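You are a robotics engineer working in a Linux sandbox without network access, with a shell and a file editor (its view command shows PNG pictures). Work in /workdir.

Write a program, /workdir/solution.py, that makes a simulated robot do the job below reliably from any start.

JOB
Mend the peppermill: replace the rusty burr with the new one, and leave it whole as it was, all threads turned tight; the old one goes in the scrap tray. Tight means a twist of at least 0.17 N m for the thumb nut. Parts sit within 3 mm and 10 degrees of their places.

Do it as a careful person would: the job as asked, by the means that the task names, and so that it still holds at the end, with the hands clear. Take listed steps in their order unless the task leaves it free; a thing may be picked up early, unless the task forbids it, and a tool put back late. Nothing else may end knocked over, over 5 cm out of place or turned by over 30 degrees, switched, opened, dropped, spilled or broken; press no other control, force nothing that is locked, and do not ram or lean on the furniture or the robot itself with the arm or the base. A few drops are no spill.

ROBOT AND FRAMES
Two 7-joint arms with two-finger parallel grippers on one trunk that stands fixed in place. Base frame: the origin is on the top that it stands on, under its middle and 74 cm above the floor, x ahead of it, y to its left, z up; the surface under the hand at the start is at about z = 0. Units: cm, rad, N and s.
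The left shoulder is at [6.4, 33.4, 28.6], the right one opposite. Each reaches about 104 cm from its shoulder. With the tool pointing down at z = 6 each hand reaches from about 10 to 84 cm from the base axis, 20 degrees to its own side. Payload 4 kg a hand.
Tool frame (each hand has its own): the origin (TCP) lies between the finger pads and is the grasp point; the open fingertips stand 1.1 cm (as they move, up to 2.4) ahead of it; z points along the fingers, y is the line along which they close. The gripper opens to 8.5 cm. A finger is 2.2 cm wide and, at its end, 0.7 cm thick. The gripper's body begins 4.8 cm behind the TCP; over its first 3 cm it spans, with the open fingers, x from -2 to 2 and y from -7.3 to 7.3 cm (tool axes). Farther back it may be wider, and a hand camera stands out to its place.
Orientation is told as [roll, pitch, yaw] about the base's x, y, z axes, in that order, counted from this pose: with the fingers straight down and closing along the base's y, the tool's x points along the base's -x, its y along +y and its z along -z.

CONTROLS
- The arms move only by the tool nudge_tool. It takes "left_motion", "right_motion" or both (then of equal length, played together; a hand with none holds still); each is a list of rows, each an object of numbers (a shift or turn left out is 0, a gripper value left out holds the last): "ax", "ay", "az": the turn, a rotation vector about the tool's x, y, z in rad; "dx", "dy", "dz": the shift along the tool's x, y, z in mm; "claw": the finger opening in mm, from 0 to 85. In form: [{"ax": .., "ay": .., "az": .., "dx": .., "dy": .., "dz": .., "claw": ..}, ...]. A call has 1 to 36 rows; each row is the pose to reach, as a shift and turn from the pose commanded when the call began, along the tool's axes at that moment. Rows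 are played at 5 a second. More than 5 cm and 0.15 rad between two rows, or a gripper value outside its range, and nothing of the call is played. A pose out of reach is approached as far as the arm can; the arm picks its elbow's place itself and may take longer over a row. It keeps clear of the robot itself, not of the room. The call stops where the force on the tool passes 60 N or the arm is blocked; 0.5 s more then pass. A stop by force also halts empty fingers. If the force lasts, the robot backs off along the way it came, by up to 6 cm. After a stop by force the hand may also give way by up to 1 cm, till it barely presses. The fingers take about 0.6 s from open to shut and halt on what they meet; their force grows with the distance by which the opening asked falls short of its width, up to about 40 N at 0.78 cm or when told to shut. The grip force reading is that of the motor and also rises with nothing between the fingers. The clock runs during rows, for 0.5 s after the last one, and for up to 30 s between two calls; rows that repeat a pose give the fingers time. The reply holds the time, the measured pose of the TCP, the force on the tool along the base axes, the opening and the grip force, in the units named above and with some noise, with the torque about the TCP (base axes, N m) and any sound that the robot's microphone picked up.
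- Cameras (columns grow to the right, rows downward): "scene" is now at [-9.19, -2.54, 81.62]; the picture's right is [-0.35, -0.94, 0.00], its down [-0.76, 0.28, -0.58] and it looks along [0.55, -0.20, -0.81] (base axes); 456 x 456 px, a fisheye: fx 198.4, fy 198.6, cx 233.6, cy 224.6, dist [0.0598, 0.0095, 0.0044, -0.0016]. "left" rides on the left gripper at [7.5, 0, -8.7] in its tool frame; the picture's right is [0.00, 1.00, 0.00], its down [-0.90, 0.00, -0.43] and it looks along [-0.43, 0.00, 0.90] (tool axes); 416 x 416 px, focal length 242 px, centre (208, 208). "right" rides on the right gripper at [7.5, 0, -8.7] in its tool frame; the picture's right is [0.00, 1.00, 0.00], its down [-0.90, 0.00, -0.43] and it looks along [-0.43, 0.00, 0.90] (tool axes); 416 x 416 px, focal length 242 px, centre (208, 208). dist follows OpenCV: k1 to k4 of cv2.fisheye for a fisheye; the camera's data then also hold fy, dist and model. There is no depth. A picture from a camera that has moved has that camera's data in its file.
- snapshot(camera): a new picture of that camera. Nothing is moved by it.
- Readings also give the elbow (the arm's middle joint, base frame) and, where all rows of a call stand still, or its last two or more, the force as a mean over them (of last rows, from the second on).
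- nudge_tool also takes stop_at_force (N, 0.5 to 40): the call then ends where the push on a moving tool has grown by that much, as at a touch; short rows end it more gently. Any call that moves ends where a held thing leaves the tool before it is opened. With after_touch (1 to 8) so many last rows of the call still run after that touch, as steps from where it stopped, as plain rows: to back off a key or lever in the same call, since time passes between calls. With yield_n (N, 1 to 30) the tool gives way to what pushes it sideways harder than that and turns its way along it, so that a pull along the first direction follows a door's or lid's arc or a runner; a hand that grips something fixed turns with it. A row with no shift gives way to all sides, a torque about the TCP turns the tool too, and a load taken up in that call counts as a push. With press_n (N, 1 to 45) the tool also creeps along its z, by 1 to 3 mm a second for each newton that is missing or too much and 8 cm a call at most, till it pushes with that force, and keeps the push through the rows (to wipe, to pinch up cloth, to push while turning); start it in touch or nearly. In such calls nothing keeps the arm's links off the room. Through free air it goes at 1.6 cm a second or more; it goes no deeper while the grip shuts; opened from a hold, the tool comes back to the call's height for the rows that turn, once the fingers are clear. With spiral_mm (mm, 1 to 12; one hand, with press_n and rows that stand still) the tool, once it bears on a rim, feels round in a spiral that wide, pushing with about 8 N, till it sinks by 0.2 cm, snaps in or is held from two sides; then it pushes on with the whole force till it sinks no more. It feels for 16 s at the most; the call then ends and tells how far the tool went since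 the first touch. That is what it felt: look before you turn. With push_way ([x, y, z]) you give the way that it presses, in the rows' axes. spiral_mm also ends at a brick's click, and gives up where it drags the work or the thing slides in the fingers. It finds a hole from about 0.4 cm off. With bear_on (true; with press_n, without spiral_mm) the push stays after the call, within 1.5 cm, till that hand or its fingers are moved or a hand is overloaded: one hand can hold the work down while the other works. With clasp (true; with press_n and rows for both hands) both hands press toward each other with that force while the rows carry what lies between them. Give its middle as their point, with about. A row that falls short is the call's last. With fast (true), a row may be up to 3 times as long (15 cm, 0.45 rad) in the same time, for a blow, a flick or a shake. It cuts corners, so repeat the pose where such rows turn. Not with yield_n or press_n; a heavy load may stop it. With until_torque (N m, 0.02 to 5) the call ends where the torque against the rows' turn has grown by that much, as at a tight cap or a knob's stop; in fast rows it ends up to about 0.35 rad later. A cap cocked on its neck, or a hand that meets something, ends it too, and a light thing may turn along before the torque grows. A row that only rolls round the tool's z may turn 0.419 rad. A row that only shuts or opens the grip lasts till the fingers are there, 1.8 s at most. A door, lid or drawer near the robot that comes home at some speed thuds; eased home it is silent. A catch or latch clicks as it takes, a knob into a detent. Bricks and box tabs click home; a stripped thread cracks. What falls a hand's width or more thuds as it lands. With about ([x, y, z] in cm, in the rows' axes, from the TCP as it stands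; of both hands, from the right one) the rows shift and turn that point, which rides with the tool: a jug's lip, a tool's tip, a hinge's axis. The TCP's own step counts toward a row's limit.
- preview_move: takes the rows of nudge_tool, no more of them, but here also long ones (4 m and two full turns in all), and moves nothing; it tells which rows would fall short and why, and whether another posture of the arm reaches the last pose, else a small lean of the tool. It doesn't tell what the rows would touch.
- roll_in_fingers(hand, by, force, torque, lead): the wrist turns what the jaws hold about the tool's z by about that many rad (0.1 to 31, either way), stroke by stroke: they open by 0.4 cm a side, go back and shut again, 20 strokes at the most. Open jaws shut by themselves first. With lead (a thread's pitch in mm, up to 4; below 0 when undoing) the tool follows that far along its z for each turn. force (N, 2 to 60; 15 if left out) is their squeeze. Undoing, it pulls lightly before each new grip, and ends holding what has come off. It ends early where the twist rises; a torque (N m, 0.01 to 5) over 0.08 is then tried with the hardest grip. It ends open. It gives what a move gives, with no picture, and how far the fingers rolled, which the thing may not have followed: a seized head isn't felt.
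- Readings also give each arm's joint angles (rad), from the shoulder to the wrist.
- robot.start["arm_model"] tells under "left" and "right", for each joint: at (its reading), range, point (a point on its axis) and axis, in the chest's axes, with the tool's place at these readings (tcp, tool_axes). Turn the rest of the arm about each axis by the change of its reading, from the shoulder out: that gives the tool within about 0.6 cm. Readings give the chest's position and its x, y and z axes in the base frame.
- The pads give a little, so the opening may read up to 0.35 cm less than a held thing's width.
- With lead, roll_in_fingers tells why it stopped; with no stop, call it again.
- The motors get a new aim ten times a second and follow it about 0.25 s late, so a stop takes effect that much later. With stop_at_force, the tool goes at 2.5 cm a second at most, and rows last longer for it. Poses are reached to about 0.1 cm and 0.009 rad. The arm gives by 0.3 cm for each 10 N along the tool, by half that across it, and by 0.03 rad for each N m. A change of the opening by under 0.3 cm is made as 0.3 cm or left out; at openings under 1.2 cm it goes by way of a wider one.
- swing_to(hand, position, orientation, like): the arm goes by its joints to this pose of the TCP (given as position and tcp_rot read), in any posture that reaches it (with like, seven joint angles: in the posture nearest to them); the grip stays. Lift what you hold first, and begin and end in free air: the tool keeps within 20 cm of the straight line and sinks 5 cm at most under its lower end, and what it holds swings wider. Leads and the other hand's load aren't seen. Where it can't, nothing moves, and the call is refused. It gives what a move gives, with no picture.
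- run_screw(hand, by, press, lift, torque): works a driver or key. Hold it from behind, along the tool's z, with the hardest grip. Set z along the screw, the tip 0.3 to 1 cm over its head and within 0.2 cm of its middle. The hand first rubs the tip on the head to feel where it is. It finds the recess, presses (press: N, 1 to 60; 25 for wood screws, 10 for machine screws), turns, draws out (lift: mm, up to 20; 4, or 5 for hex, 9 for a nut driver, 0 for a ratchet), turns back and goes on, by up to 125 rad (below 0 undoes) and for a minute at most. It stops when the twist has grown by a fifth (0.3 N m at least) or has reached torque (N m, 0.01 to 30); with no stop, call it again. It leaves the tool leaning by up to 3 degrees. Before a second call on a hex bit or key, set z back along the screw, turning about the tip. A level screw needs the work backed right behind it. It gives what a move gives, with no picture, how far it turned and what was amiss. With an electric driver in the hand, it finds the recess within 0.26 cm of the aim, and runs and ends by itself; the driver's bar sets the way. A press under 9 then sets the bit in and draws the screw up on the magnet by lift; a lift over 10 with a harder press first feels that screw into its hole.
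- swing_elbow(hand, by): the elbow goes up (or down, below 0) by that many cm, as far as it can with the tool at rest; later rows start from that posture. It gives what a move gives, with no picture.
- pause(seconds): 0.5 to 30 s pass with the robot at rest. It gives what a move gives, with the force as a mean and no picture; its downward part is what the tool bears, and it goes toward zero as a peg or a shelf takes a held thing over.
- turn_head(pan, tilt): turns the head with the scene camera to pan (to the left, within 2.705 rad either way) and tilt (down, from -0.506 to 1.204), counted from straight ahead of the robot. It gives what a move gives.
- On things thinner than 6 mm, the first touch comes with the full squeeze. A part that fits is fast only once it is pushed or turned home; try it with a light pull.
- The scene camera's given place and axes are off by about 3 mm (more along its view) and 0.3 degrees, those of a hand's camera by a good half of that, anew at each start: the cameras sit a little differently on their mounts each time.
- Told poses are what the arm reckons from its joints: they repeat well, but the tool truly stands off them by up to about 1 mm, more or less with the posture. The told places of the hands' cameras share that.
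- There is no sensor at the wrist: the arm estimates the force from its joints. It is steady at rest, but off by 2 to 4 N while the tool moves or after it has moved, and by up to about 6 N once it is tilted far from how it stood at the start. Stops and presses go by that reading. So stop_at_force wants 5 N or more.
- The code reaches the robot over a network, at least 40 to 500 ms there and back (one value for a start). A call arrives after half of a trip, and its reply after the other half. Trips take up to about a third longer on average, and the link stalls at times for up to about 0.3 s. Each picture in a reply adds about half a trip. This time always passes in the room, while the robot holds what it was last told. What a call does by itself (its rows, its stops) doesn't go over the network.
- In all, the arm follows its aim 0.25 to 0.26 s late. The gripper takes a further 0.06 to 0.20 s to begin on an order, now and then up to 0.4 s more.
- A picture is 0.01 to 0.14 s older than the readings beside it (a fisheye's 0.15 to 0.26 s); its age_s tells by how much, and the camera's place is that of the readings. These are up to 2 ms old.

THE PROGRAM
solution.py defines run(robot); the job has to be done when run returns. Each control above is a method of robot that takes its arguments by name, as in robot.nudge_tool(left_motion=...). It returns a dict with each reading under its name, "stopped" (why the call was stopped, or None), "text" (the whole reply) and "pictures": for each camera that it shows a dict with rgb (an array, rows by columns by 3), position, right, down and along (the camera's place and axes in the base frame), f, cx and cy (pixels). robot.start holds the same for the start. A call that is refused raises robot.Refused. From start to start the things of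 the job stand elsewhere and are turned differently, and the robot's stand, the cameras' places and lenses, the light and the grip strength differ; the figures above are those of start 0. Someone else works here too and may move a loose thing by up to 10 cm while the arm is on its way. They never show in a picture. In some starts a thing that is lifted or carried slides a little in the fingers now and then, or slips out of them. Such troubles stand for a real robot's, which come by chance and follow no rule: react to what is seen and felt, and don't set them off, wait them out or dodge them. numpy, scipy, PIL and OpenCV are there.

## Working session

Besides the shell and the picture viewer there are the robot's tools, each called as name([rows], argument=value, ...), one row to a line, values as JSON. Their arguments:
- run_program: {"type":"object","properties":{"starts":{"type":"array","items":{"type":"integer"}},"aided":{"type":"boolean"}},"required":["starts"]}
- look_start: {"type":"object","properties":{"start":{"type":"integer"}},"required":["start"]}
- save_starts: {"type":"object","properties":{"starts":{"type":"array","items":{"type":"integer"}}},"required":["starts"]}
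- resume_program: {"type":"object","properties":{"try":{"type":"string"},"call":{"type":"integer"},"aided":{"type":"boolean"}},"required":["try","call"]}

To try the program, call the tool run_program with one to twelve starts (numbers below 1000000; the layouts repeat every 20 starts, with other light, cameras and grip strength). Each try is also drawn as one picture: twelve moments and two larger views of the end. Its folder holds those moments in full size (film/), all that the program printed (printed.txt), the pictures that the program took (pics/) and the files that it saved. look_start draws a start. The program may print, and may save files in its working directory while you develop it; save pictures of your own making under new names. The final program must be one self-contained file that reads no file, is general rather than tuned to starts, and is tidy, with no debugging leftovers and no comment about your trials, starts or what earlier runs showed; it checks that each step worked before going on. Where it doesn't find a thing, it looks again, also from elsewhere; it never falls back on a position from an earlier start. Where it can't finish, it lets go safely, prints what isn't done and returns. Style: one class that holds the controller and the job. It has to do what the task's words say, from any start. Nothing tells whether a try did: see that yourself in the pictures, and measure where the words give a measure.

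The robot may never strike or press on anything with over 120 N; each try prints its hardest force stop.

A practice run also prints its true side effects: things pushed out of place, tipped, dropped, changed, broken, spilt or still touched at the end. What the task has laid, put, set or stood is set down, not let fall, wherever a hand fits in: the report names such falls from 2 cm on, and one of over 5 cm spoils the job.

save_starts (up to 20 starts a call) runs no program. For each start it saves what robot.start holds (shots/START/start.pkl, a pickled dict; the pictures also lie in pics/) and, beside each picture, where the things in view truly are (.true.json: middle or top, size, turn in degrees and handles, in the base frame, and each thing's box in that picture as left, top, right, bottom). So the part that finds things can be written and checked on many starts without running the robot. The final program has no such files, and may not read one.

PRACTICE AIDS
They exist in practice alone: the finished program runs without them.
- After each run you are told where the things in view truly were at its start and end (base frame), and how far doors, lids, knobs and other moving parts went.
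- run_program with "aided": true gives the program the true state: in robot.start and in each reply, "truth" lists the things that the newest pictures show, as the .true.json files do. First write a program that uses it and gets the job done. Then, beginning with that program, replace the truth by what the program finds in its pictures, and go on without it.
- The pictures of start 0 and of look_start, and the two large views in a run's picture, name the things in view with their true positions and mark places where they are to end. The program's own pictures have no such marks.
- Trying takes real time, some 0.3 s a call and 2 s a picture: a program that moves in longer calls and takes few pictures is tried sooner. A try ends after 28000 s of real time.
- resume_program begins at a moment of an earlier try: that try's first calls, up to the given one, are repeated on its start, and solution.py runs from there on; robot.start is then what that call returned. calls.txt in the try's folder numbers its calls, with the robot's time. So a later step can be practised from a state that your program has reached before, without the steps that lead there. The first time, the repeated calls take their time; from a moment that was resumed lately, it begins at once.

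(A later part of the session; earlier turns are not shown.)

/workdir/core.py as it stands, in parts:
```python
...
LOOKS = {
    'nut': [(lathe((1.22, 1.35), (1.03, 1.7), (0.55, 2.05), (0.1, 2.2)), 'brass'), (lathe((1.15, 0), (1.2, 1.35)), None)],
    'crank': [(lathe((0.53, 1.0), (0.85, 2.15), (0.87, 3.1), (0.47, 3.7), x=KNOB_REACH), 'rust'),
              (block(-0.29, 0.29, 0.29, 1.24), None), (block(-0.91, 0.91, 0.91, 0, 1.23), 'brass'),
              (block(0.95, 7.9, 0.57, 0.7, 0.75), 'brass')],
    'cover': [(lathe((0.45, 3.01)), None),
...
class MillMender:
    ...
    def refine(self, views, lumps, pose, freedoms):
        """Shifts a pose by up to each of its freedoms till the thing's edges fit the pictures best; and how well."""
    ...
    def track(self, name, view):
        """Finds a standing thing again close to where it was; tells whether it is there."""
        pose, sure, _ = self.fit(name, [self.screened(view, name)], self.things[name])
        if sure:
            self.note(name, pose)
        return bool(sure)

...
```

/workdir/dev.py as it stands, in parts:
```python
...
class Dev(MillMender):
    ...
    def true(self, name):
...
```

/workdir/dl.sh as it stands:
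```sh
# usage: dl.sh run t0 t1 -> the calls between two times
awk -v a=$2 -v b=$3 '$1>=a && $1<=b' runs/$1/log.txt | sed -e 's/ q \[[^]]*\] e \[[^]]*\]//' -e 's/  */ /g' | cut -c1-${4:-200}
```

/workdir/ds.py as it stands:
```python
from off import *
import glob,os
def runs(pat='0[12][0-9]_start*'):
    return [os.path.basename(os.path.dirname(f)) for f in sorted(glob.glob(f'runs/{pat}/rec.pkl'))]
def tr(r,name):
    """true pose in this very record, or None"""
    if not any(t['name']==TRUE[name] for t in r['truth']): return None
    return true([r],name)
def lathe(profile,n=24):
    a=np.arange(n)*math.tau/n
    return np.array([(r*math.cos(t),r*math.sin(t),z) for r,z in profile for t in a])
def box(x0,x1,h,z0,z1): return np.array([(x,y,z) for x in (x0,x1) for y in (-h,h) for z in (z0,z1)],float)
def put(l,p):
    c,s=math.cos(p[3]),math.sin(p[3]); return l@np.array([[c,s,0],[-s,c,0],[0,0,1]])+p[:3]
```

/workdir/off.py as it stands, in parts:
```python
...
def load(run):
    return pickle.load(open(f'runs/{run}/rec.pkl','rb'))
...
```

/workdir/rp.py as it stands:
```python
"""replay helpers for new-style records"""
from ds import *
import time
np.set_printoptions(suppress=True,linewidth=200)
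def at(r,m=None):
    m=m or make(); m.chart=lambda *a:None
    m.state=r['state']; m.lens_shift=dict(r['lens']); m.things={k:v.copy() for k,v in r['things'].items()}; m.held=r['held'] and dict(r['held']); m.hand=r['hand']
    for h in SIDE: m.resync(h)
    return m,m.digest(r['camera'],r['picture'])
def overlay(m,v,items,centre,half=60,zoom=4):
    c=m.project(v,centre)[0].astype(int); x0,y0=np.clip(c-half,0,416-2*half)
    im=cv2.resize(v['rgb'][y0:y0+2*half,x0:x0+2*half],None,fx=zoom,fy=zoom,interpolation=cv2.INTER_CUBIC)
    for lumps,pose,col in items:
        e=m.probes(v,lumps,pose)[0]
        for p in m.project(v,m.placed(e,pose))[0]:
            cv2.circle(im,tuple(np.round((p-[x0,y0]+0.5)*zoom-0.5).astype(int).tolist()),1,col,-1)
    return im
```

View /workdir/v/a.png

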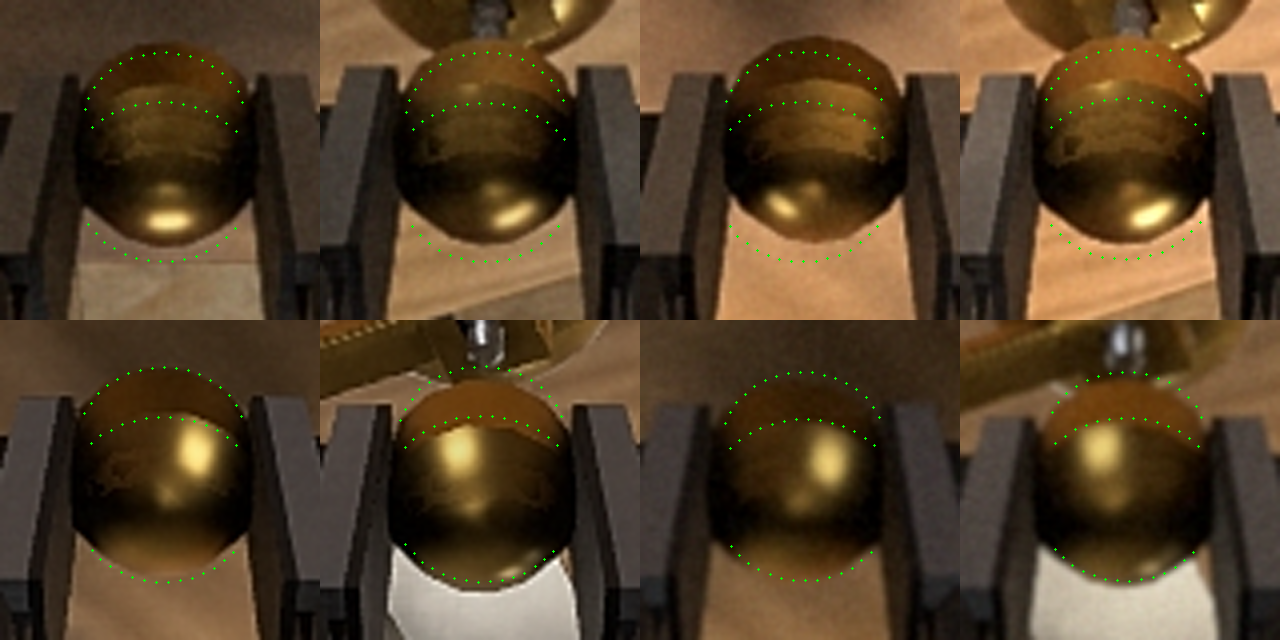

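```bash
cd /workdir && cat > q2.py <<'EOF'
from rp import *
from collections import defaultdict
S=defaultdict(list)
for run in runs('024_*'):
    recs=load(run)
    for i,r in enumerate(recs):
        if not r['tag'].startswith('over mill') or not r['held']: continue
        n=r['held']['name']; m,v=at(r); R=r['tcp'][1]; fw=np.array([-R[0,0],-R[1,0],0]); fw/=np.linalg.norm(fw); lat=np.array([-fw[1],fw[0],0])
        m.track('mill',v); tm=true(recs[:i+1],'mill'); t=tr(r,n)
        if t is None: continue
        p=m.things[n].copy(); em=(m.things['mill']-tm)[:3]
        q,s=m.refine([v],LOOKS[n],p,[[*0.5*fw,0],[*0.3*lat,0]])
        a=(p-t)[:3]-em; b=(q-t)[:3]-em
        S[n].append([a@fw,a@lat,b@fw,b@lat,(p-t)[2],s,em@fw,em@lat])
for k,a in S.items():
    a=np.array(a); print(k); print(np.round(a.T,2)); print('mean',np.round(a.mean(0),2),'sd',np.round(a.std(0),2))
EOF
python3 q2.py
```

```text
new burr
[[-0.13  0.03 -0.01 -0.06 -0.07  0.15 -0.13  0.02]
 [ 0.07  0.01  0.16  0.03 -0.02  0.07  0.18  0.19]
 [-0.19 -0.12 -0.05 -0.    0.05 -0.06 -0.17 -0.07]
 [ 0.13 -0.01 -0.01 -0.01  0.06  0.04  0.07 -0.04]
 [ 0.02 -0.02 -0.05 -0.05 -0.01 -0.02 -0.01  0.01]
 [ 0.55  0.59  0.59  0.54  0.57  0.62  0.63  0.56]
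 [ 0.25  0.01  0.09  0.17  0.   -0.04  0.19  0.02]
 [-0.04  0.09 -0.12 -0.02 -0.02 -0.1  -0.16 -0.16]]
mean [-0.03  0.08 -0.08  0.03 -0.02  0.58  0.09 -0.07] sd [0.09 0.08 0.08 0.05 0.02 0.03 0.1  0.08]
barrel
[[-0.03  0.07  0.12  0.02  0.01  0.06 -0.26  0.31]
 [ 0.11  0.08  0.45  0.01 -0.03  0.16  0.22  0.04]
 [-0.03  0.05  0.05  0.09 -0.03  0.02 -0.13  0.02]
 [ 0.16  0.04  0.27 -0.04  0.1   0.12  0.09 -0.01]
 [-0.05  0.01  0.08 -0.03  0.01  0.    0.02  0.01]
 [ 0.51  0.59  0.55  0.52  0.61  0.57  0.55  0.52]
 [ 0.21 -0.11 -0.1   0.15  0.   -0.11  0.24 -0.21]
 [-0.09 -0.03 -0.43 -0.   -0.01 -0.17 -0.1  -0.11]]
mean [ 0.04  0.13  0.    0.09  0.01  0.55  0.01 -0.12] sd [0.15 0.14 0.06 0.09 0.04 0.03 0.16 0.13]
cover
[[-0.01  0.02 -0.17 -0.02 -0.11 -0.16 -0.11  0.02]
 [ 0.01  0.19  0.05  0.07 -0.04  0.25  0.15  0.01]
 [-0.14 -0.11 -0.15 -0.06 -0.11 -0.07 -0.15 -0.17]
 [ 0.12  0.09 -0.03  0.05 -0.02  0.12  0.13  0.01]
 [ 0.01  0.05  0.08 -0.05  0.04  0.03 -0.01  0.01]
 [ 0.59  0.61  0.59  0.59  0.6   0.62  0.62  0.6 ]
 [ 0.18 -0.08  0.14  0.09 -0.02  0.02  0.22 -0.11]
 [-0.02 -0.14 -0.08 -0.05  0.01 -0.22 -0.11 -0.09]]
mean [-0.07  0.09 -0.12  0.06  0.02  0.6   0.05 -0.09] sd [0.07 0.1  0.04 0.06 0.04 0.01 0.11 0.07]
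crank
[[ 0.08  0.    0.11  0.1  -0.13  0.16  0.   -0.12]
 [ 0.17  0.08  0.13 -0.07 -0.   -0.08  0.24  0.11]
 [-0.02 -0.08 -0.14  0.04 -0.13 -0.03 -0.04 -0.03]
 [ 0.15 -0.    0.03  0.    0.01  0.04  0.04 -0.13]
 [-0.05 -0.06 -0.04  0.01 -0.02  0.02  0.02  0.03]
 [ 0.47  0.44  0.51  0.39  0.45  0.49  0.49  0.39]
 [-0.02  0.04 -0.04  0.05  0.02 -0.19 -0.01  0.02]
 [-0.23 -0.16 -0.16  0.12  0.02  0.07 -0.14 -0.09]]
mean [ 0.03  0.07 -0.05  0.02 -0.01  0.46 -0.02 -0.07] sd [0.1  0.11 0.06 0.07 0.03 0.04 0.07 0.12]
nut
[[ 0.3  -0.09 -0.02 -0.02 -0.05  0.03  0.28  0.36 -0.09]
 [ 0.08 -0.    0.04  0.07  0.04  0.1   0.01  0.03  0.09]
 [ 0.05  0.06 -0.02  0.06 -0.05  0.07  0.03  0.01 -0.11]
 [ 0.09 -0.03  0.    0.03  0.02  0.07  0.05  0.02 -0.01]
 [-0.03 -0.06 -0.06 -0.07 -0.04 -0.08  0.02 -0.08 -0.06]
 [ 0.47  0.56  0.53  0.55  0.54  0.58  0.37  0.48  0.46]
 [-0.19 -0.1   0.12  0.17  0.04  0.04 -0.17 -0.16 -0.07]
 [-0.06 -0.08 -0.02 -0.02 -0.04 -0.18 -0.03 -0.05 -0.09]]
mean [ 0.08  0.05  0.01  0.03 -0.05  0.5  -0.03 -0.06] sd [0.17 0.03 0.06 0.04 0.03 0.06 0.12 0.05]
```

```bash
cd /workdir && grep -h -B1 -A1 'spiral' runs/02[2-4]*/log.txt runs/019*/log.txt | sed -e 's/ q \[[^]]*\] e \[[^]]*\]//' -e 's/  */ /g' -e "s/'push_way': \[[^]]*\]//" | cut -c1-330 | head -40; grep -h "'stop_at_force': 12" runs/0*/log.txt | sed -e 's/ q \[[^]]*\] e \[[^]]*\]//' -e 's/  */ /g' | grep -v 'w 2\.[0-9]* *$' | head
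```

```text
 329.1 . nudge l {'stop_at_force': 5} [55.13, 36.06, 23.05] [0.002, 0.0, 3.142] F [-1.6, 0.1, -0.5] w 1.87 5 (left hand): TOUCH [in hand [0.01, 0.0, -0.02] tilt 0]
 337.5 . nudge l {'press_n': 6, 'spiral_mm': 4, } [55.02, 35.95, 21.07] [-0.012, 0.014, -3.135] F [0.4, 3.6, -0.2] w 1.87 2 (left hand): it sank and bears again, or is held from two sides the left tool went since the first touch: [-0.08, -0.12, 0.01] [in hand [0.02, -0.04, -0.04] tilt 1]
 338.6 . nudge l {'stop_at_force': 5} [55.02, 35.96, 21.07] [-0.009, 0.012, -3.129] F [0.1, 1.1, 0.5] w 1.87 2 (left hand): TOUCH [in hand [0.02, -0.04, -0.04] tilt 1]
--
 331.3 . nudge r {'stop_at_force': 5} [55.03, -16.31, 22.14] [-0.005, -0.55, 1.57] F [1.0, -0.2, -1.6] w 3.17 7 (right hand): TOUCH [in hand [0.06, 0.04, 0.01] tilt 0]
 344.2 . nudge r {'press_n': 6, 'spiral_mm': 4, } [55.05, -16.35, 14.16] [-0.005, -0.551, 1.571] F [-0.5, 0.5, -0.6] w 3.17 [in hand [0.12, 0.06, -0.0] tilt 0]
 346.9 . nudge r {'stop_at_force': 5} [55.03, -16.34, 11.41] [0.009, -0.55, 1.564] F [-0.3, 0.7, 0.4] w 3.17 8 (right hand): TOUCH [in hand [0.1, 0.01, -0.05] tilt 0]
--
 434.6 . nudge r {'stop_at_force': 5} [54.99, -15.68, 23.08] [0.004, -0.002, -3.131] F [0.9, 2.3, 1.3] w 1.93 5 (right hand): TOUCH [in hand [0.1, 0.01, -0.05] tilt 0]
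 441.1 . nudge r {'press_n': 6, 'spiral_mm': 4, } [54.93, -16.01, 21.04] [-0.005, 0.004, -3.131] F [0.3, 1.6, 1.9] w 1.93 2 (right hand): it sank and bears again, or is held from two sides the right tool went since the first touch: [-0.09, -0.34, -2.06] [in hand [0.02, 0.0, -0.13] tilt 1]
 442.5 . nudge r {'stop_at_force': 5} [54.93, -16.01, 21.04] [-0.005, 0.004, -3.131] F [0.6, 1.5, 1.6] w 1.93 2 (right hand): TOUCH [in hand [0.02, 0.0, -0.13] tilt 1]
--
 355.6 . nudge l {'stop_at_force': 5} [54.84, 36.05, 23.24] [0.009, -0.005, -0.007] F [-0.7, -2.0, 0.8] w 1.91 5 (left hand): TOUCH [in hand [0.06, 0.03, -0.35] tilt 1]
 360.0 . nudge l {'press_n': 6, 'spiral_mm': 4, } [54.9, 35.98, 21.16] [0.002, -0.005, -0.007] F [-0.4, -0.6, 1.4] w 1.91 2 (left hand): it sank and bears again, or is held from two sides the left tool went since the first touch: [0.05, -0.09, -2.06] [in hand [0.12, 0.02, -0.33] tilt 1]
 361.1 . nudge l {'stop_at_force': 5} [54.89, 35.98, 21.16] [0.002, -0.005, -0.007] F [-0.4, -0.5, 1.0] w 1.91 1 (left hand): TOUCH [in hand [0.11, 0.02, -0.33] tilt 1]
--
 275.1 . nudge l {'stop_at_force': 5} [54.88, 36.31, 21.05] [0.002, -0.548, -1.574] F [0.7, 0.6, -1.2] w 3.36 9 (left hand): TOUCH [in hand [0.13, 0.02, -0.02] tilt 1]
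 287.7 . nudge l {'press_n': 6, 'spiral_mm': 4, } [54.9, 36.28, 13.14] [0.003, -0.548, -1.574] F [2.5, 2.1, 0.4] w 3.36 [in hand [0.15, -0.01, -0.05] tilt 0]
 289.5 . nudge l {'stop_at_force': 5} [54.89, 36.31, 11.41] [0.002, -0.548, -1.573] F [0.8, 1.7, 0.7] w 3.36 6 (left hand): TOUCH [in hand [0.11, 0.01, -0.06] tilt 0]
--
 286.9 . nudge l {'stop_at_force': 5} [54.8, 36.37, 21.98] [-0.002, -0.548, -0.75] F [0.3, 1.7, -1.8] w 3.33 7 (left hand): TOUCH [in hand [-0.1, 0.08, -0.02] tilt 0]
 296.3 . nudge l {'press_n': 6, 'spiral_mm': 4, } [54.73, 36.34, 14.04] [0.005, -0.557, -0.754] F [1.0, 2.4, -1.6] w 3.33 the left tool went since the first touch: [-0.07, -0.02, -7.0] [in hand [-0.01, 0.06, -0.0] tilt 0]
 298.6 . nudge l {'stop_at_force': 5} [54.72, 36.34, 11.3] [0.004, -0.557, -0.752] F [0.1, 2.3, -0.5] w 3.33 8 (left hand): TOUCH [in hand [-0.03, 0.07, -0.03] tilt 0]
--
 274.7 . nudge l {'stop_at_force': 5} [54.75, 36.46, 15.84] [0.003, -0.551, -1.192] F [0.9, 0.9, -2.4] w 3.16 21 (left hand): TOUCH [in hand [0.15, -0.0, -0.04] tilt 0]
 297.9 . nudge l {'press_n': 6, 'spiral_mm': 4, } [54.55, 36.05, 11.37] [0.003, -0.544, -1.185] F [1.4, 0.6, 4.1] w 3.16 the left tool went since the first touch: [-0.18, -0.44, -0.02] [in hand [0.1, -0.0, -0.1] tilt 0]
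 298.9 . nudge l {'stop_at_force': 5} [54.53, 36.08, 11.36] [0.0, -0.546, -1.183] F [2.7, 1.3, -1.8] w 3.16 2 (left hand): TOUCH [in hand [0.07, 0.01, -0.09] tilt 0]
--
 285.9 . nudge r {'stop_at_force': 5} [50.47, -21.11, 22.21] [0.002, -0.551, 2.365] F [-0.5, -0.8, 0.6] w 3.15 7 (right hand): TOUCH [in hand [0.02, -0.04, 0.01] tilt 0]
 295.0 . nudge r {'press_n': 6, 'spiral_mm': 4, } [50.47, -21.3, 14.2] [-0.003, -0.543, 2.368] F [0.1, -0.7, 0.2] w 3.15 the right tool went since the first touch: [-0.01, -0.12, -7.98] [in hand [0.0, -0.02, 0.01] tilt 0]
 297.4 . nudge r {'stop_at_force': 5} [50.46, -21.29, 11.4] [-0.003, -0.543, 2.368] F [-0.2, -0.1, 1.7] w 3.15 8 (right hand): TOUCH [in hand [0.01, -0.02, -0.0] tilt 0]
--
 367.6 . nudge r {'stop_at_force': 5} [50.17, -20.92, 21.98] [0.0, -0.002, 1.972] F [-0.2, -0.9, 0.3] w 5.47 7 (right hand): TOUCH [in hand [0.14, 0.0, 0.06] tilt 0]
 373.0 . nudge r {'press_n': 6, 'spiral_mm': 4, } [50.11, -20.86, 17.91] [0.007, 0.002, 1.97] F [-0.7, -0.2, 1.5] w 5.47 2 (right hand): it sank and bears again, or is held from two sides the right tool went since the first touch: [-0.07, 0.05, -4.06] [in hand [0.08, 0.01, -0.01] tilt 0]
 374.1 . nudge r {'stop_at_force': 5} [50.11, -20.86, 17.9] [0.002, 0.004, 1.969] F [-0.4, 0.3, 1.3] w 5.47 2 (right hand): TOUCH [in hand [0.07, 0.02, -0.02] tilt 0]
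--
 394.9 . nudge r {'stop_at_force': 5} [50.15, -20.75, 23.09] [0.001, -0.002, -3.126] F [-0.4, -1.2, 2.7] w 1.92 5 (right hand): TOUCH [in hand [0.02, 0.01, -0.01] tilt 0]
 399.9 . nudge r {'press_n': 6, 'spiral_mm': 4, } [50.02, -20.91, 21.02] [0.001, 0.007, -3.126] F [0.8, -0.1, 2.0] w 1.92 2 (right hand): it sank and bears again, or is held from two sides the right tool went since the first touch: [-0.13, -0.18, -2.06] [in hand [-0.0, 0.05, -0.12] tilt 1]
 401.1 . nudge r {'stop_at_force': 5} [50.02, -20.91, 21.02] [0.001, 0.008, -3.126] F [0.8, -0.3, 1.8] w 1.92 2 (right hand): TOUCH [in hand [-0.01, 0.05, -0.12] tilt 1]
--
```

```bash
cd /workdir && sh dl.sh 024_start213 372 500 170 | grep -v 'PIC\|fit' | sed -n '1,14p;32,60p'; grep -c . runs/024_start213/calls.txt; grep -n 'roll_in' runs/024_start213/calls.txt | cut -c1-200
```

```text
 372.0 . nudge l [55.73, 42.34, 25.82] [-0.003, -0.002, -1.956] F [0.4, 0.0, -1.9] w 2.39 [in hand [0.16, -0.02, -0.08] tilt 0]
 372.9 . nudge l [54.85, 35.63, 25.83] [-0.001, 0.002, -1.956] F [-0.2, 0.5, -1.3] w 2.39 [in hand [0.05, -0.01, -0.07] tilt 0]
 372.9 slid nut 0.09 0.5
 372.9 OVER mill True [in hand [0.15, -0.05, -0.07] tilt 0] [54.82 35.75 0. 3.13] err [-0.08 -0.15 0. -1.49] tilt 0
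 374.1 . nudge l [54.74, 35.6, 24.32] [-0.002, -0.002, -1.957] F [0.0, 0.0, -0.8] w 2.39 [in hand [0.1, -0.01, -0.08] tilt 0]
 375.8 . nudge l {'stop_at_force': 5} [54.85, 35.62, 23.0] [0.0, 0.0, -1.957] F [-0.6, -1.0, 0.7] w 2.39 5 (left hand): TOUCH [in hand [0.16, -0.06, -0.1] tilt 0]
 375.8 MOUNT nut -0.1
 377.8 . nudge l [54.79, 36.0, 22.97] [-0.005, -0.004, 2.326] F [-0.8, 3.7, -1.7] w 2.39 [in hand [0.04, 0.0, -0.13] tilt 0]
 379.1 . nudge l [54.8, 36.05, 22.96] [-0.004, -0.002, 2.325] F [0.7, -0.6, -0.4] w 3.55 [in hand [0.07, 0.04, -0.14] tilt 0]
 379.9 . nudge l [54.82, 35.73, 23.19] [0.005, -0.002, 2.325] F [0.4, 0.0, -0.5] w 3.55 [in hand [-0.18, -0.19, 0.09] tilt 0]
 380.6 . nudge l [54.8, 35.75, 23.17] [0.005, -0.002, 2.325] F [0.5, 0.0, -0.5] w 3.55 [in hand [-0.15, -0.19, 0.07] tilt 0]
 383.8 . nudge l [54.85, 35.73, 23.18] [-0.001, 0.0, -0.682] F [0.7, -0.7, -1.4] w 3.55 [in hand [-0.05, 0.17, 0.08] tilt 0]
 385.0 . nudge l [54.95, 35.86, 23.17] [0.0, 0.004, -0.681] F [3.5, 1.3, -1.4] w 2.49 [in hand [-0.06, -0.0, 0.07] tilt 0]
 389.4 . nudge l [54.96, 35.87, 23.11] [0.0, -0.002, 0.801] F [2.5, 2.2, -0.3] w 2.43 [in hand [-0.09, 0.06, 0.11] tilt 0]
 439.8 . nudge l [54.84, 35.72, 22.76] [0.003, 0.0, -0.679] F [-0.6, -0.5, -0.8] w 3.59 [in hand [-0.11, 0.09, 0.06] tilt 0]
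 440.9 . nudge l [54.92, 35.78, 22.79] [0.0, -0.002, -0.684] F [1.2, 1.0, -0.9] w 2.49 [in hand [-0.08, 0.0, 0.09] tilt 0]
 445.4 . nudge l [54.92, 35.81, 22.72] [-0.004, -0.001, 0.792] F [2.8, 2.0, -1.1] w 2.43 [in hand [-0.09, 0.02, 0.12] tilt 0]
 446.3 . nudge l [54.84, 35.71, 22.73] [-0.003, -0.001, 0.801] F [0.3, 0.3, -1.3] w 3.59 [in hand [-0.22, 0.03, 0.13] tilt 0]
 450.8 . nudge l [54.91, 35.73, 22.73] [-0.002, -0.002, -0.679] F [0.0, 0.5, -1.2] w 3.59 [in hand [-0.06, 0.05, 0.13] tilt 0]
 451.9 . nudge l [54.94, 35.78, 22.71] [0.002, -0.002, -0.684] F [1.9, 2.0, -1.2] w 2.49 [in hand [-0.07, -0.02, 0.11] tilt 0]
 456.3 . nudge l [54.9, 35.79, 22.61] [-0.001, 0.0, 0.794] F [2.3, 2.1, -1.0] w 2.43 [in hand [-0.12, 0.01, 0.11] tilt 0]
 457.3 . nudge l [54.83, 35.7, 22.61] [-0.002, 0.0, 0.803] F [-0.2, 0.6, -1.6] w 3.59 [in hand [-0.24, 0.02, 0.11] tilt 0]
 460.4 . nudge l [54.82, 35.71, 22.56] [-0.001, -0.002, -1.885] F [0.2, 0.7, -0.3] w 3.59 [in hand [0.0, 0.05, 0.06] tilt 0]
 479.5 . roll_ l {'by': 10.0, 'force': 20.0, 'lead': 1.0, 'torque': 0.33} [54.91, 35.79, 22.6] [-0.002, -0.002, 1.642] F [0.3, -0.4, -1.7] w 3.76 the twist at the wrist r
 490.7 . roll_ l {'by': 1.0, 'force': 20.0, 'lead': 1.0, 'torque': 0.33} [54.92, 35.81, 22.6] [0.0, -0.002, 1.574] F [-0.8, 0.2, 0.3] w 3.55 the twist at the wrist rose t
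 491.6 . nudge l [54.92, 35.81, 22.6] [0.0, -0.002, 1.574] F [-0.7, 0.2, 0.3] w 4.16 
 492.9 . nudge l [54.91, 35.82, 25.97] [-0.002, -0.002, 1.574] F [0.4, 0.1, -1.7] w 4.16 
 494.2 . nudge l [54.9, 35.83, 28.92] [0.002, -0.002, 1.574] F [-0.5, 0.4, 0.4] w 8.51 
 494.2 mounted? nut [19.7 0.45 73.52 57.33]
 494.2 SPOT nut True [54.88 35.55 19.7 3.12] err [-0.02 -0.25 0. -0. ] tilt 0 | mill [54.88 35.55 0. 3.12] err [-0.02 -0.25 0. -1.16] tilt 0
 494.2 mounted? crank [18.5 0.39 83.37 54.32]
 494.2 SPOT crank True [54.87 35.66 18.5 3.14] err [-0.05 -0.14 0. -0.23] tilt 0 | mill [54.87 35.66 0. 3.13] err [-0.03 -0.14 0. -0.45] tilt 0
 495.4 . nudge l [54.9, 35.82, 28.9] [0.002, -0.002, 1.574] F [-0.5, 0.3, 0.5] w 8.51 
 497.8 . nudge l [29.92, 47.96, 39.97] [0.0, 0.0, 1.574] F [-0.4, -0.9, -1.1] w 8.51 
295
286:286 479.5 s roll_in_fingers
287:287 490.7 s roll_in_fingers
```

```bash
cd /workdir && grep -n ' 377.8 s\| 375.8 s' runs/024_start213/calls.txt; grep -n ' 425.0 s\| 427.1 s' runs/024_start216/calls.txt; cat > solution.py <<'EOF'
import numpy as np
def run(robot):
    def show(tag, r):
        T={t['name']:t for t in (r.get('truth') or [])}
        print(tag, r['t'], r['left_position'], r['left_ft_force'], (r['stopped'] or '')[:60], [(k, T[k]['centre']) for k in ('thumb nut','mill barrel','pepper mill base') if k in T])
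    show('start', robot.pause(seconds=0.5))
    show('pull', robot.nudge_tool(left_motion=[dict(dz=-2.0*k) for k in (1,2,3)], stop_at_force=5))
    show('rest', robot.pause(seconds=0.5))
    show('pic', robot.snapshot(camera='left'))
    show('pull2', robot.nudge_tool(left_motion=[dict(dz=-2.0*k) for k in (1,2,3,4,5,5,5)]))
    show('rest', robot.pause(seconds=0.5))
    show('pic', robot.snapshot(camera='left'))
EOF
```

```text
252:252 375.8 s nudge_tool
253:253 377.8 s nudge_tool
274:274 425.0 s nudge_tool
275:275 427.1 s nudge_tool
```

resume_program(try="024_start213", call=253, aided=true)

```text
start 213: the program crashed; ended at 381 s after 4 calls; force stops 0; side effects: mill nut is still touched; picture: runs/025_start213/film.png
truly, at the start (base frame, cm): new burr middle [40.7, 38.0, 1.4], turned 81.0 degrees; mill barrel middle [55.0, 36.0, 12.0], turned 180.0 degrees; domed cover middle [55.0, 36.0, 16.9], turned 180.0 degrees; mill crank middle [51.3, 36.0, 20.4], turned 180.0 degrees; thumb nut middle [55.0, 36.0, 20.8], turned -180.0 degrees; mill scrap top [33.6, 52.3, 0.4], turned 108.0 degrees; leaflet middle [29.0, 10.9, 13.3], turned 0.0 degrees; pepper mill base middle [55.0, 36.0, 10.3], turned 180.0 degrees; scrap tray middle [33.6, 52.3, 1.1], turned 108.0 degrees; white pizza box right lid wing middle [44.2, -10.4, 0.2], turned to 0.0 degrees (shut 90.0, open 0.0); meat pide middle [19.5, -7.5, 2.1], turned 2.0 degrees
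truly, at the end (base frame, cm): mill barrel middle [54.9, 35.9, 12.0], turned -180.0 degrees; domed cover middle [55.0, 35.9, 16.9], turned -180.0 degrees; mill crank middle [51.1, 35.8, 20.1], turned -179.0 degrees; thumb nut middle [54.9, 35.9, 21.4], turned 115.0 degrees; rusty burr middle [33.7, 52.3, 1.8], turned 158.0 degrees; mill scrap top [33.6, 52.3, 0.4], turned 108.0 degrees; pepper mill base middle [54.9, 35.9, 10.3], turned -179.0 degrees; scrap tray middle [33.6, 52.3, 1.1], turned 108.0 degrees; leaflet middle [29.0, 10.9, 13.3], turned 0.0 degrees; leaflet middle [85.8, 11.4, 13.3], turned 163.0 degrees
truly, parts that move: white pizza box right lid wing turns from 90 (shut) to 0 (open) degrees: 0 at the start, 0 to 0 on the way, 0 at the end; white pizza box lid turns from 90 (shut) to 0 (open) degrees: 0 at the start, 0 to 0 on the way, 0 at the end; white pizza box lid flap turns from 90 (shut) to 0 (open) degrees: 0 at the start, 0 to 0 on the way, 0 at the end; white pizza box right back ear turns from 90 (shut) to 0 (open) degrees: 0 at the start, 0 to 0 on the way, 0 at the end; white pizza box back wall turns from 90 (shut) to 0 (open) degrees: -0 at the start, -0 to -0 on the way, -0 at the end; white pizza box left lid wing turns from 90 (shut) to 0 (open) degrees: 0 at the start, 0 to 0 on the way, 0 at the end; white pizza box left back ear turns from 90 (shut) to 0 (open) degrees: 0 at the start, 0 to 0 on the way, 0 at the end; white pizza box left side turns from 90 (shut) to 0 (open) degrees: 0 at the start, 0 to 0 on the way, 0 at the end
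start 378.8 [54.79, 35.99, 22.99] [-1.5, 3.9, -1.2]  [('thumb nut', [54.9, 35.8, 21.4]), ('mill barrel', [54.9, 35.9, 12.0]), ('pepper mill base', [54.9, 35.9, 10.3])]
pull 379.9 [54.79, 36.05, 22.98] [0.2, 0.7, -1.5] stopped in row 3 (left hand): the force on the tool changed  [('thumb nut', [54.9, 35.9, 21.4]), ('mill barrel', [54.9, 35.9, 12.0]), ('pepper mill base', [54.9, 35.9, 10.3])]
rest 381.0 [54.79, 36.05, 22.98] [0.6, 1.8, -1.5]  [('thumb nut', [54.9, 35.9, 21.4]), ('mill barrel', [54.9, 35.9, 12.0]), ('pepper mill base', [54.9, 35.9, 10.3])]
Traceback (most recent call last):
  File "solution.py", line 9, in run
    show('pic', robot.snapshot(camera='left'))
    ~~~~^^^^^^^^^^^^^^^^^^^^^^^^^^^^^^^^^^^^^^
  File "solution.py", line 5, in show
    print(tag, r['t'], r['left_position'], r['left_ft_force'], (r['stopped'] or '')[:60], [(k, T[k]['centre']) for k in ('thumb nut','mill barrel','pepper mill base') if k in T])
               ~^^^^^
KeyError: 't'
```

```bash
cd /workdir && cat > solution.py <<'EOF'
import numpy as np
def run(robot):
    def show(tag, r):
        T={t['name']:t for t in (r.get('truth') or [])}
        print(tag, r['t'], r['left_position'], r['left_ft_force'], (r['stopped'] or '')[:260], [(k[:9], T[k]['centre']) for k in ('thumb nut','pepper mill base') if k in T])
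    show('start', robot.pause(seconds=0.5))
    for k in range(5):
        show('pull2', robot.nudge_tool(left_motion=[dict(dz=-1.5)]*3))
    show('back', robot.nudge_tool(left_motion=[dict(dz=1.5*k) for k in (1,2,3,4,5,5,5)]))
    show('pull', robot.nudge_tool(left_motion=[dict(dz=-1.5*k) for k in (1,2,3,4,5,6)], stop_at_force=5))
    show('rest', robot.pause(seconds=0.5))
EOF
```

```text
(no output)
```

resume_program(try="024_start213", call=253, aided=true)

```text
start 213: the program ran to its end; ended at 389 s after 9 calls; force stops 0; side effects: mill nut is still touched; picture: runs/026_start213/film.png
truly, at the start (base frame, cm): new burr middle [40.7, 38.0, 1.4], turned 81.0 degrees; mill barrel middle [55.0, 36.0, 12.0], turned 180.0 degrees; domed cover middle [55.0, 36.0, 16.9], turned 180.0 degrees; mill crank middle [51.3, 36.0, 20.4], turned 180.0 degrees; thumb nut middle [55.0, 36.0, 20.8], turned -180.0 degrees; mill scrap top [33.6, 52.3, 0.4], turned 108.0 degrees; leaflet middle [29.0, 10.9, 13.3], turned 0.0 degrees; pepper mill base middle [55.0, 36.0, 10.3], turned 180.0 degrees; scrap tray middle [33.6, 52.3, 1.1], turned 108.0 degrees; white pizza box right lid wing middle [44.2, -10.4, 0.2], turned to 0.0 degrees (shut 90.0, open 0.0); meat pide middle [19.5, -7.5, 2.1], turned 2.0 degrees
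truly, at the end (base frame, cm): mill barrel middle [54.8, 35.5, 12.0], turned 179.0 degrees; domed cover middle [54.9, 35.5, 16.9], turned 180.0 degrees; mill crank middle [51.1, 35.5, 20.1], turned 180.0 degrees; thumb nut middle [54.9, 35.5, 21.4], turned 114.0 degrees; rusty burr middle [33.7, 52.3, 1.8], turned 158.0 degrees; mill scrap top [33.6, 52.3, 0.4], turned 108.0 degrees; pepper mill base middle [54.9, 35.5, 10.3], turned 180.0 degrees; scrap tray middle [33.6, 52.3, 1.1], turned 108.0 degrees; leaflet middle [29.0, 10.9, 13.3], turned 0.0 degrees; leaflet middle [85.8, 11.4, 13.3], turned 163.0 degrees
truly, parts that move: white pizza box right lid wing turns from 90 (shut) to 0 (open) degrees: 0 at the start, 0 to 0 on the way, 0 at the end
start 378.8 [54.79, 35.99, 22.99] [-1.5, 3.9, -1.2]  [('thumb nut', [54.9, 35.8, 21.4]), ('pepper mi', [54.9, 35.9, 10.3])]
pull2 379.9 [54.79, 35.99, 22.99] [0.5, 3.4, -3.5]  [('thumb nut', [54.9, 35.8, 21.4]), ('pepper mi', [54.9, 35.9, 10.3])]
pull2 381.1 [54.81, 35.92, 23.0] [1.5, 2.6, -7.1]  [('thumb nut', [54.9, 35.8, 21.4]), ('pepper mi', [54.9, 35.8, 10.3])]
pull2 382.2 [54.82, 35.93, 23.0] [0.2, 2.2, -8.9]  [('thumb nut', [54.9, 35.8, 21.4]), ('pepper mi', [54.9, 35.8, 10.3])]
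pull2 383.4 [54.79, 35.67, 23.07] [0.7, 1.4, -14.6]  [('thumb nut', [54.9, 35.5, 21.5]), ('pepper mi', [54.9, 35.7, 10.4])]
pull2 384.5 [54.77, 35.64, 23.05] [1.0, -0.2, -18.2]  [('thumb nut', [54.9, 35.5, 21.4]), ('pepper mi', [54.9, 35.5, 10.3])]
back 386.5 [54.77, 35.64, 23.0] [-0.5, 0.4, -1.3]  [('thumb nut', [54.9, 35.5, 21.4]), ('pepper mi', [54.9, 35.5, 10.3])]
pull 387.8 [54.77, 35.64, 23.0] [0.2, 0.2, -1.2] stopped in row 4 (left hand): the force on the tool changed by as much as was asked; the commanded pose now lies on the row's line, as far along as the tool got [('thumb nut', [54.9, 35.5, 21.4]), ('pepper mi', [54.9, 35.5, 10.3])]
rest 388.8 [54.77, 35.64, 23.0] [0.5, 0.1, -0.4]  [('thumb nut', [54.9, 35.5, 21.4]), ('pepper mi', [54.9, 35.5, 10.3])]
```

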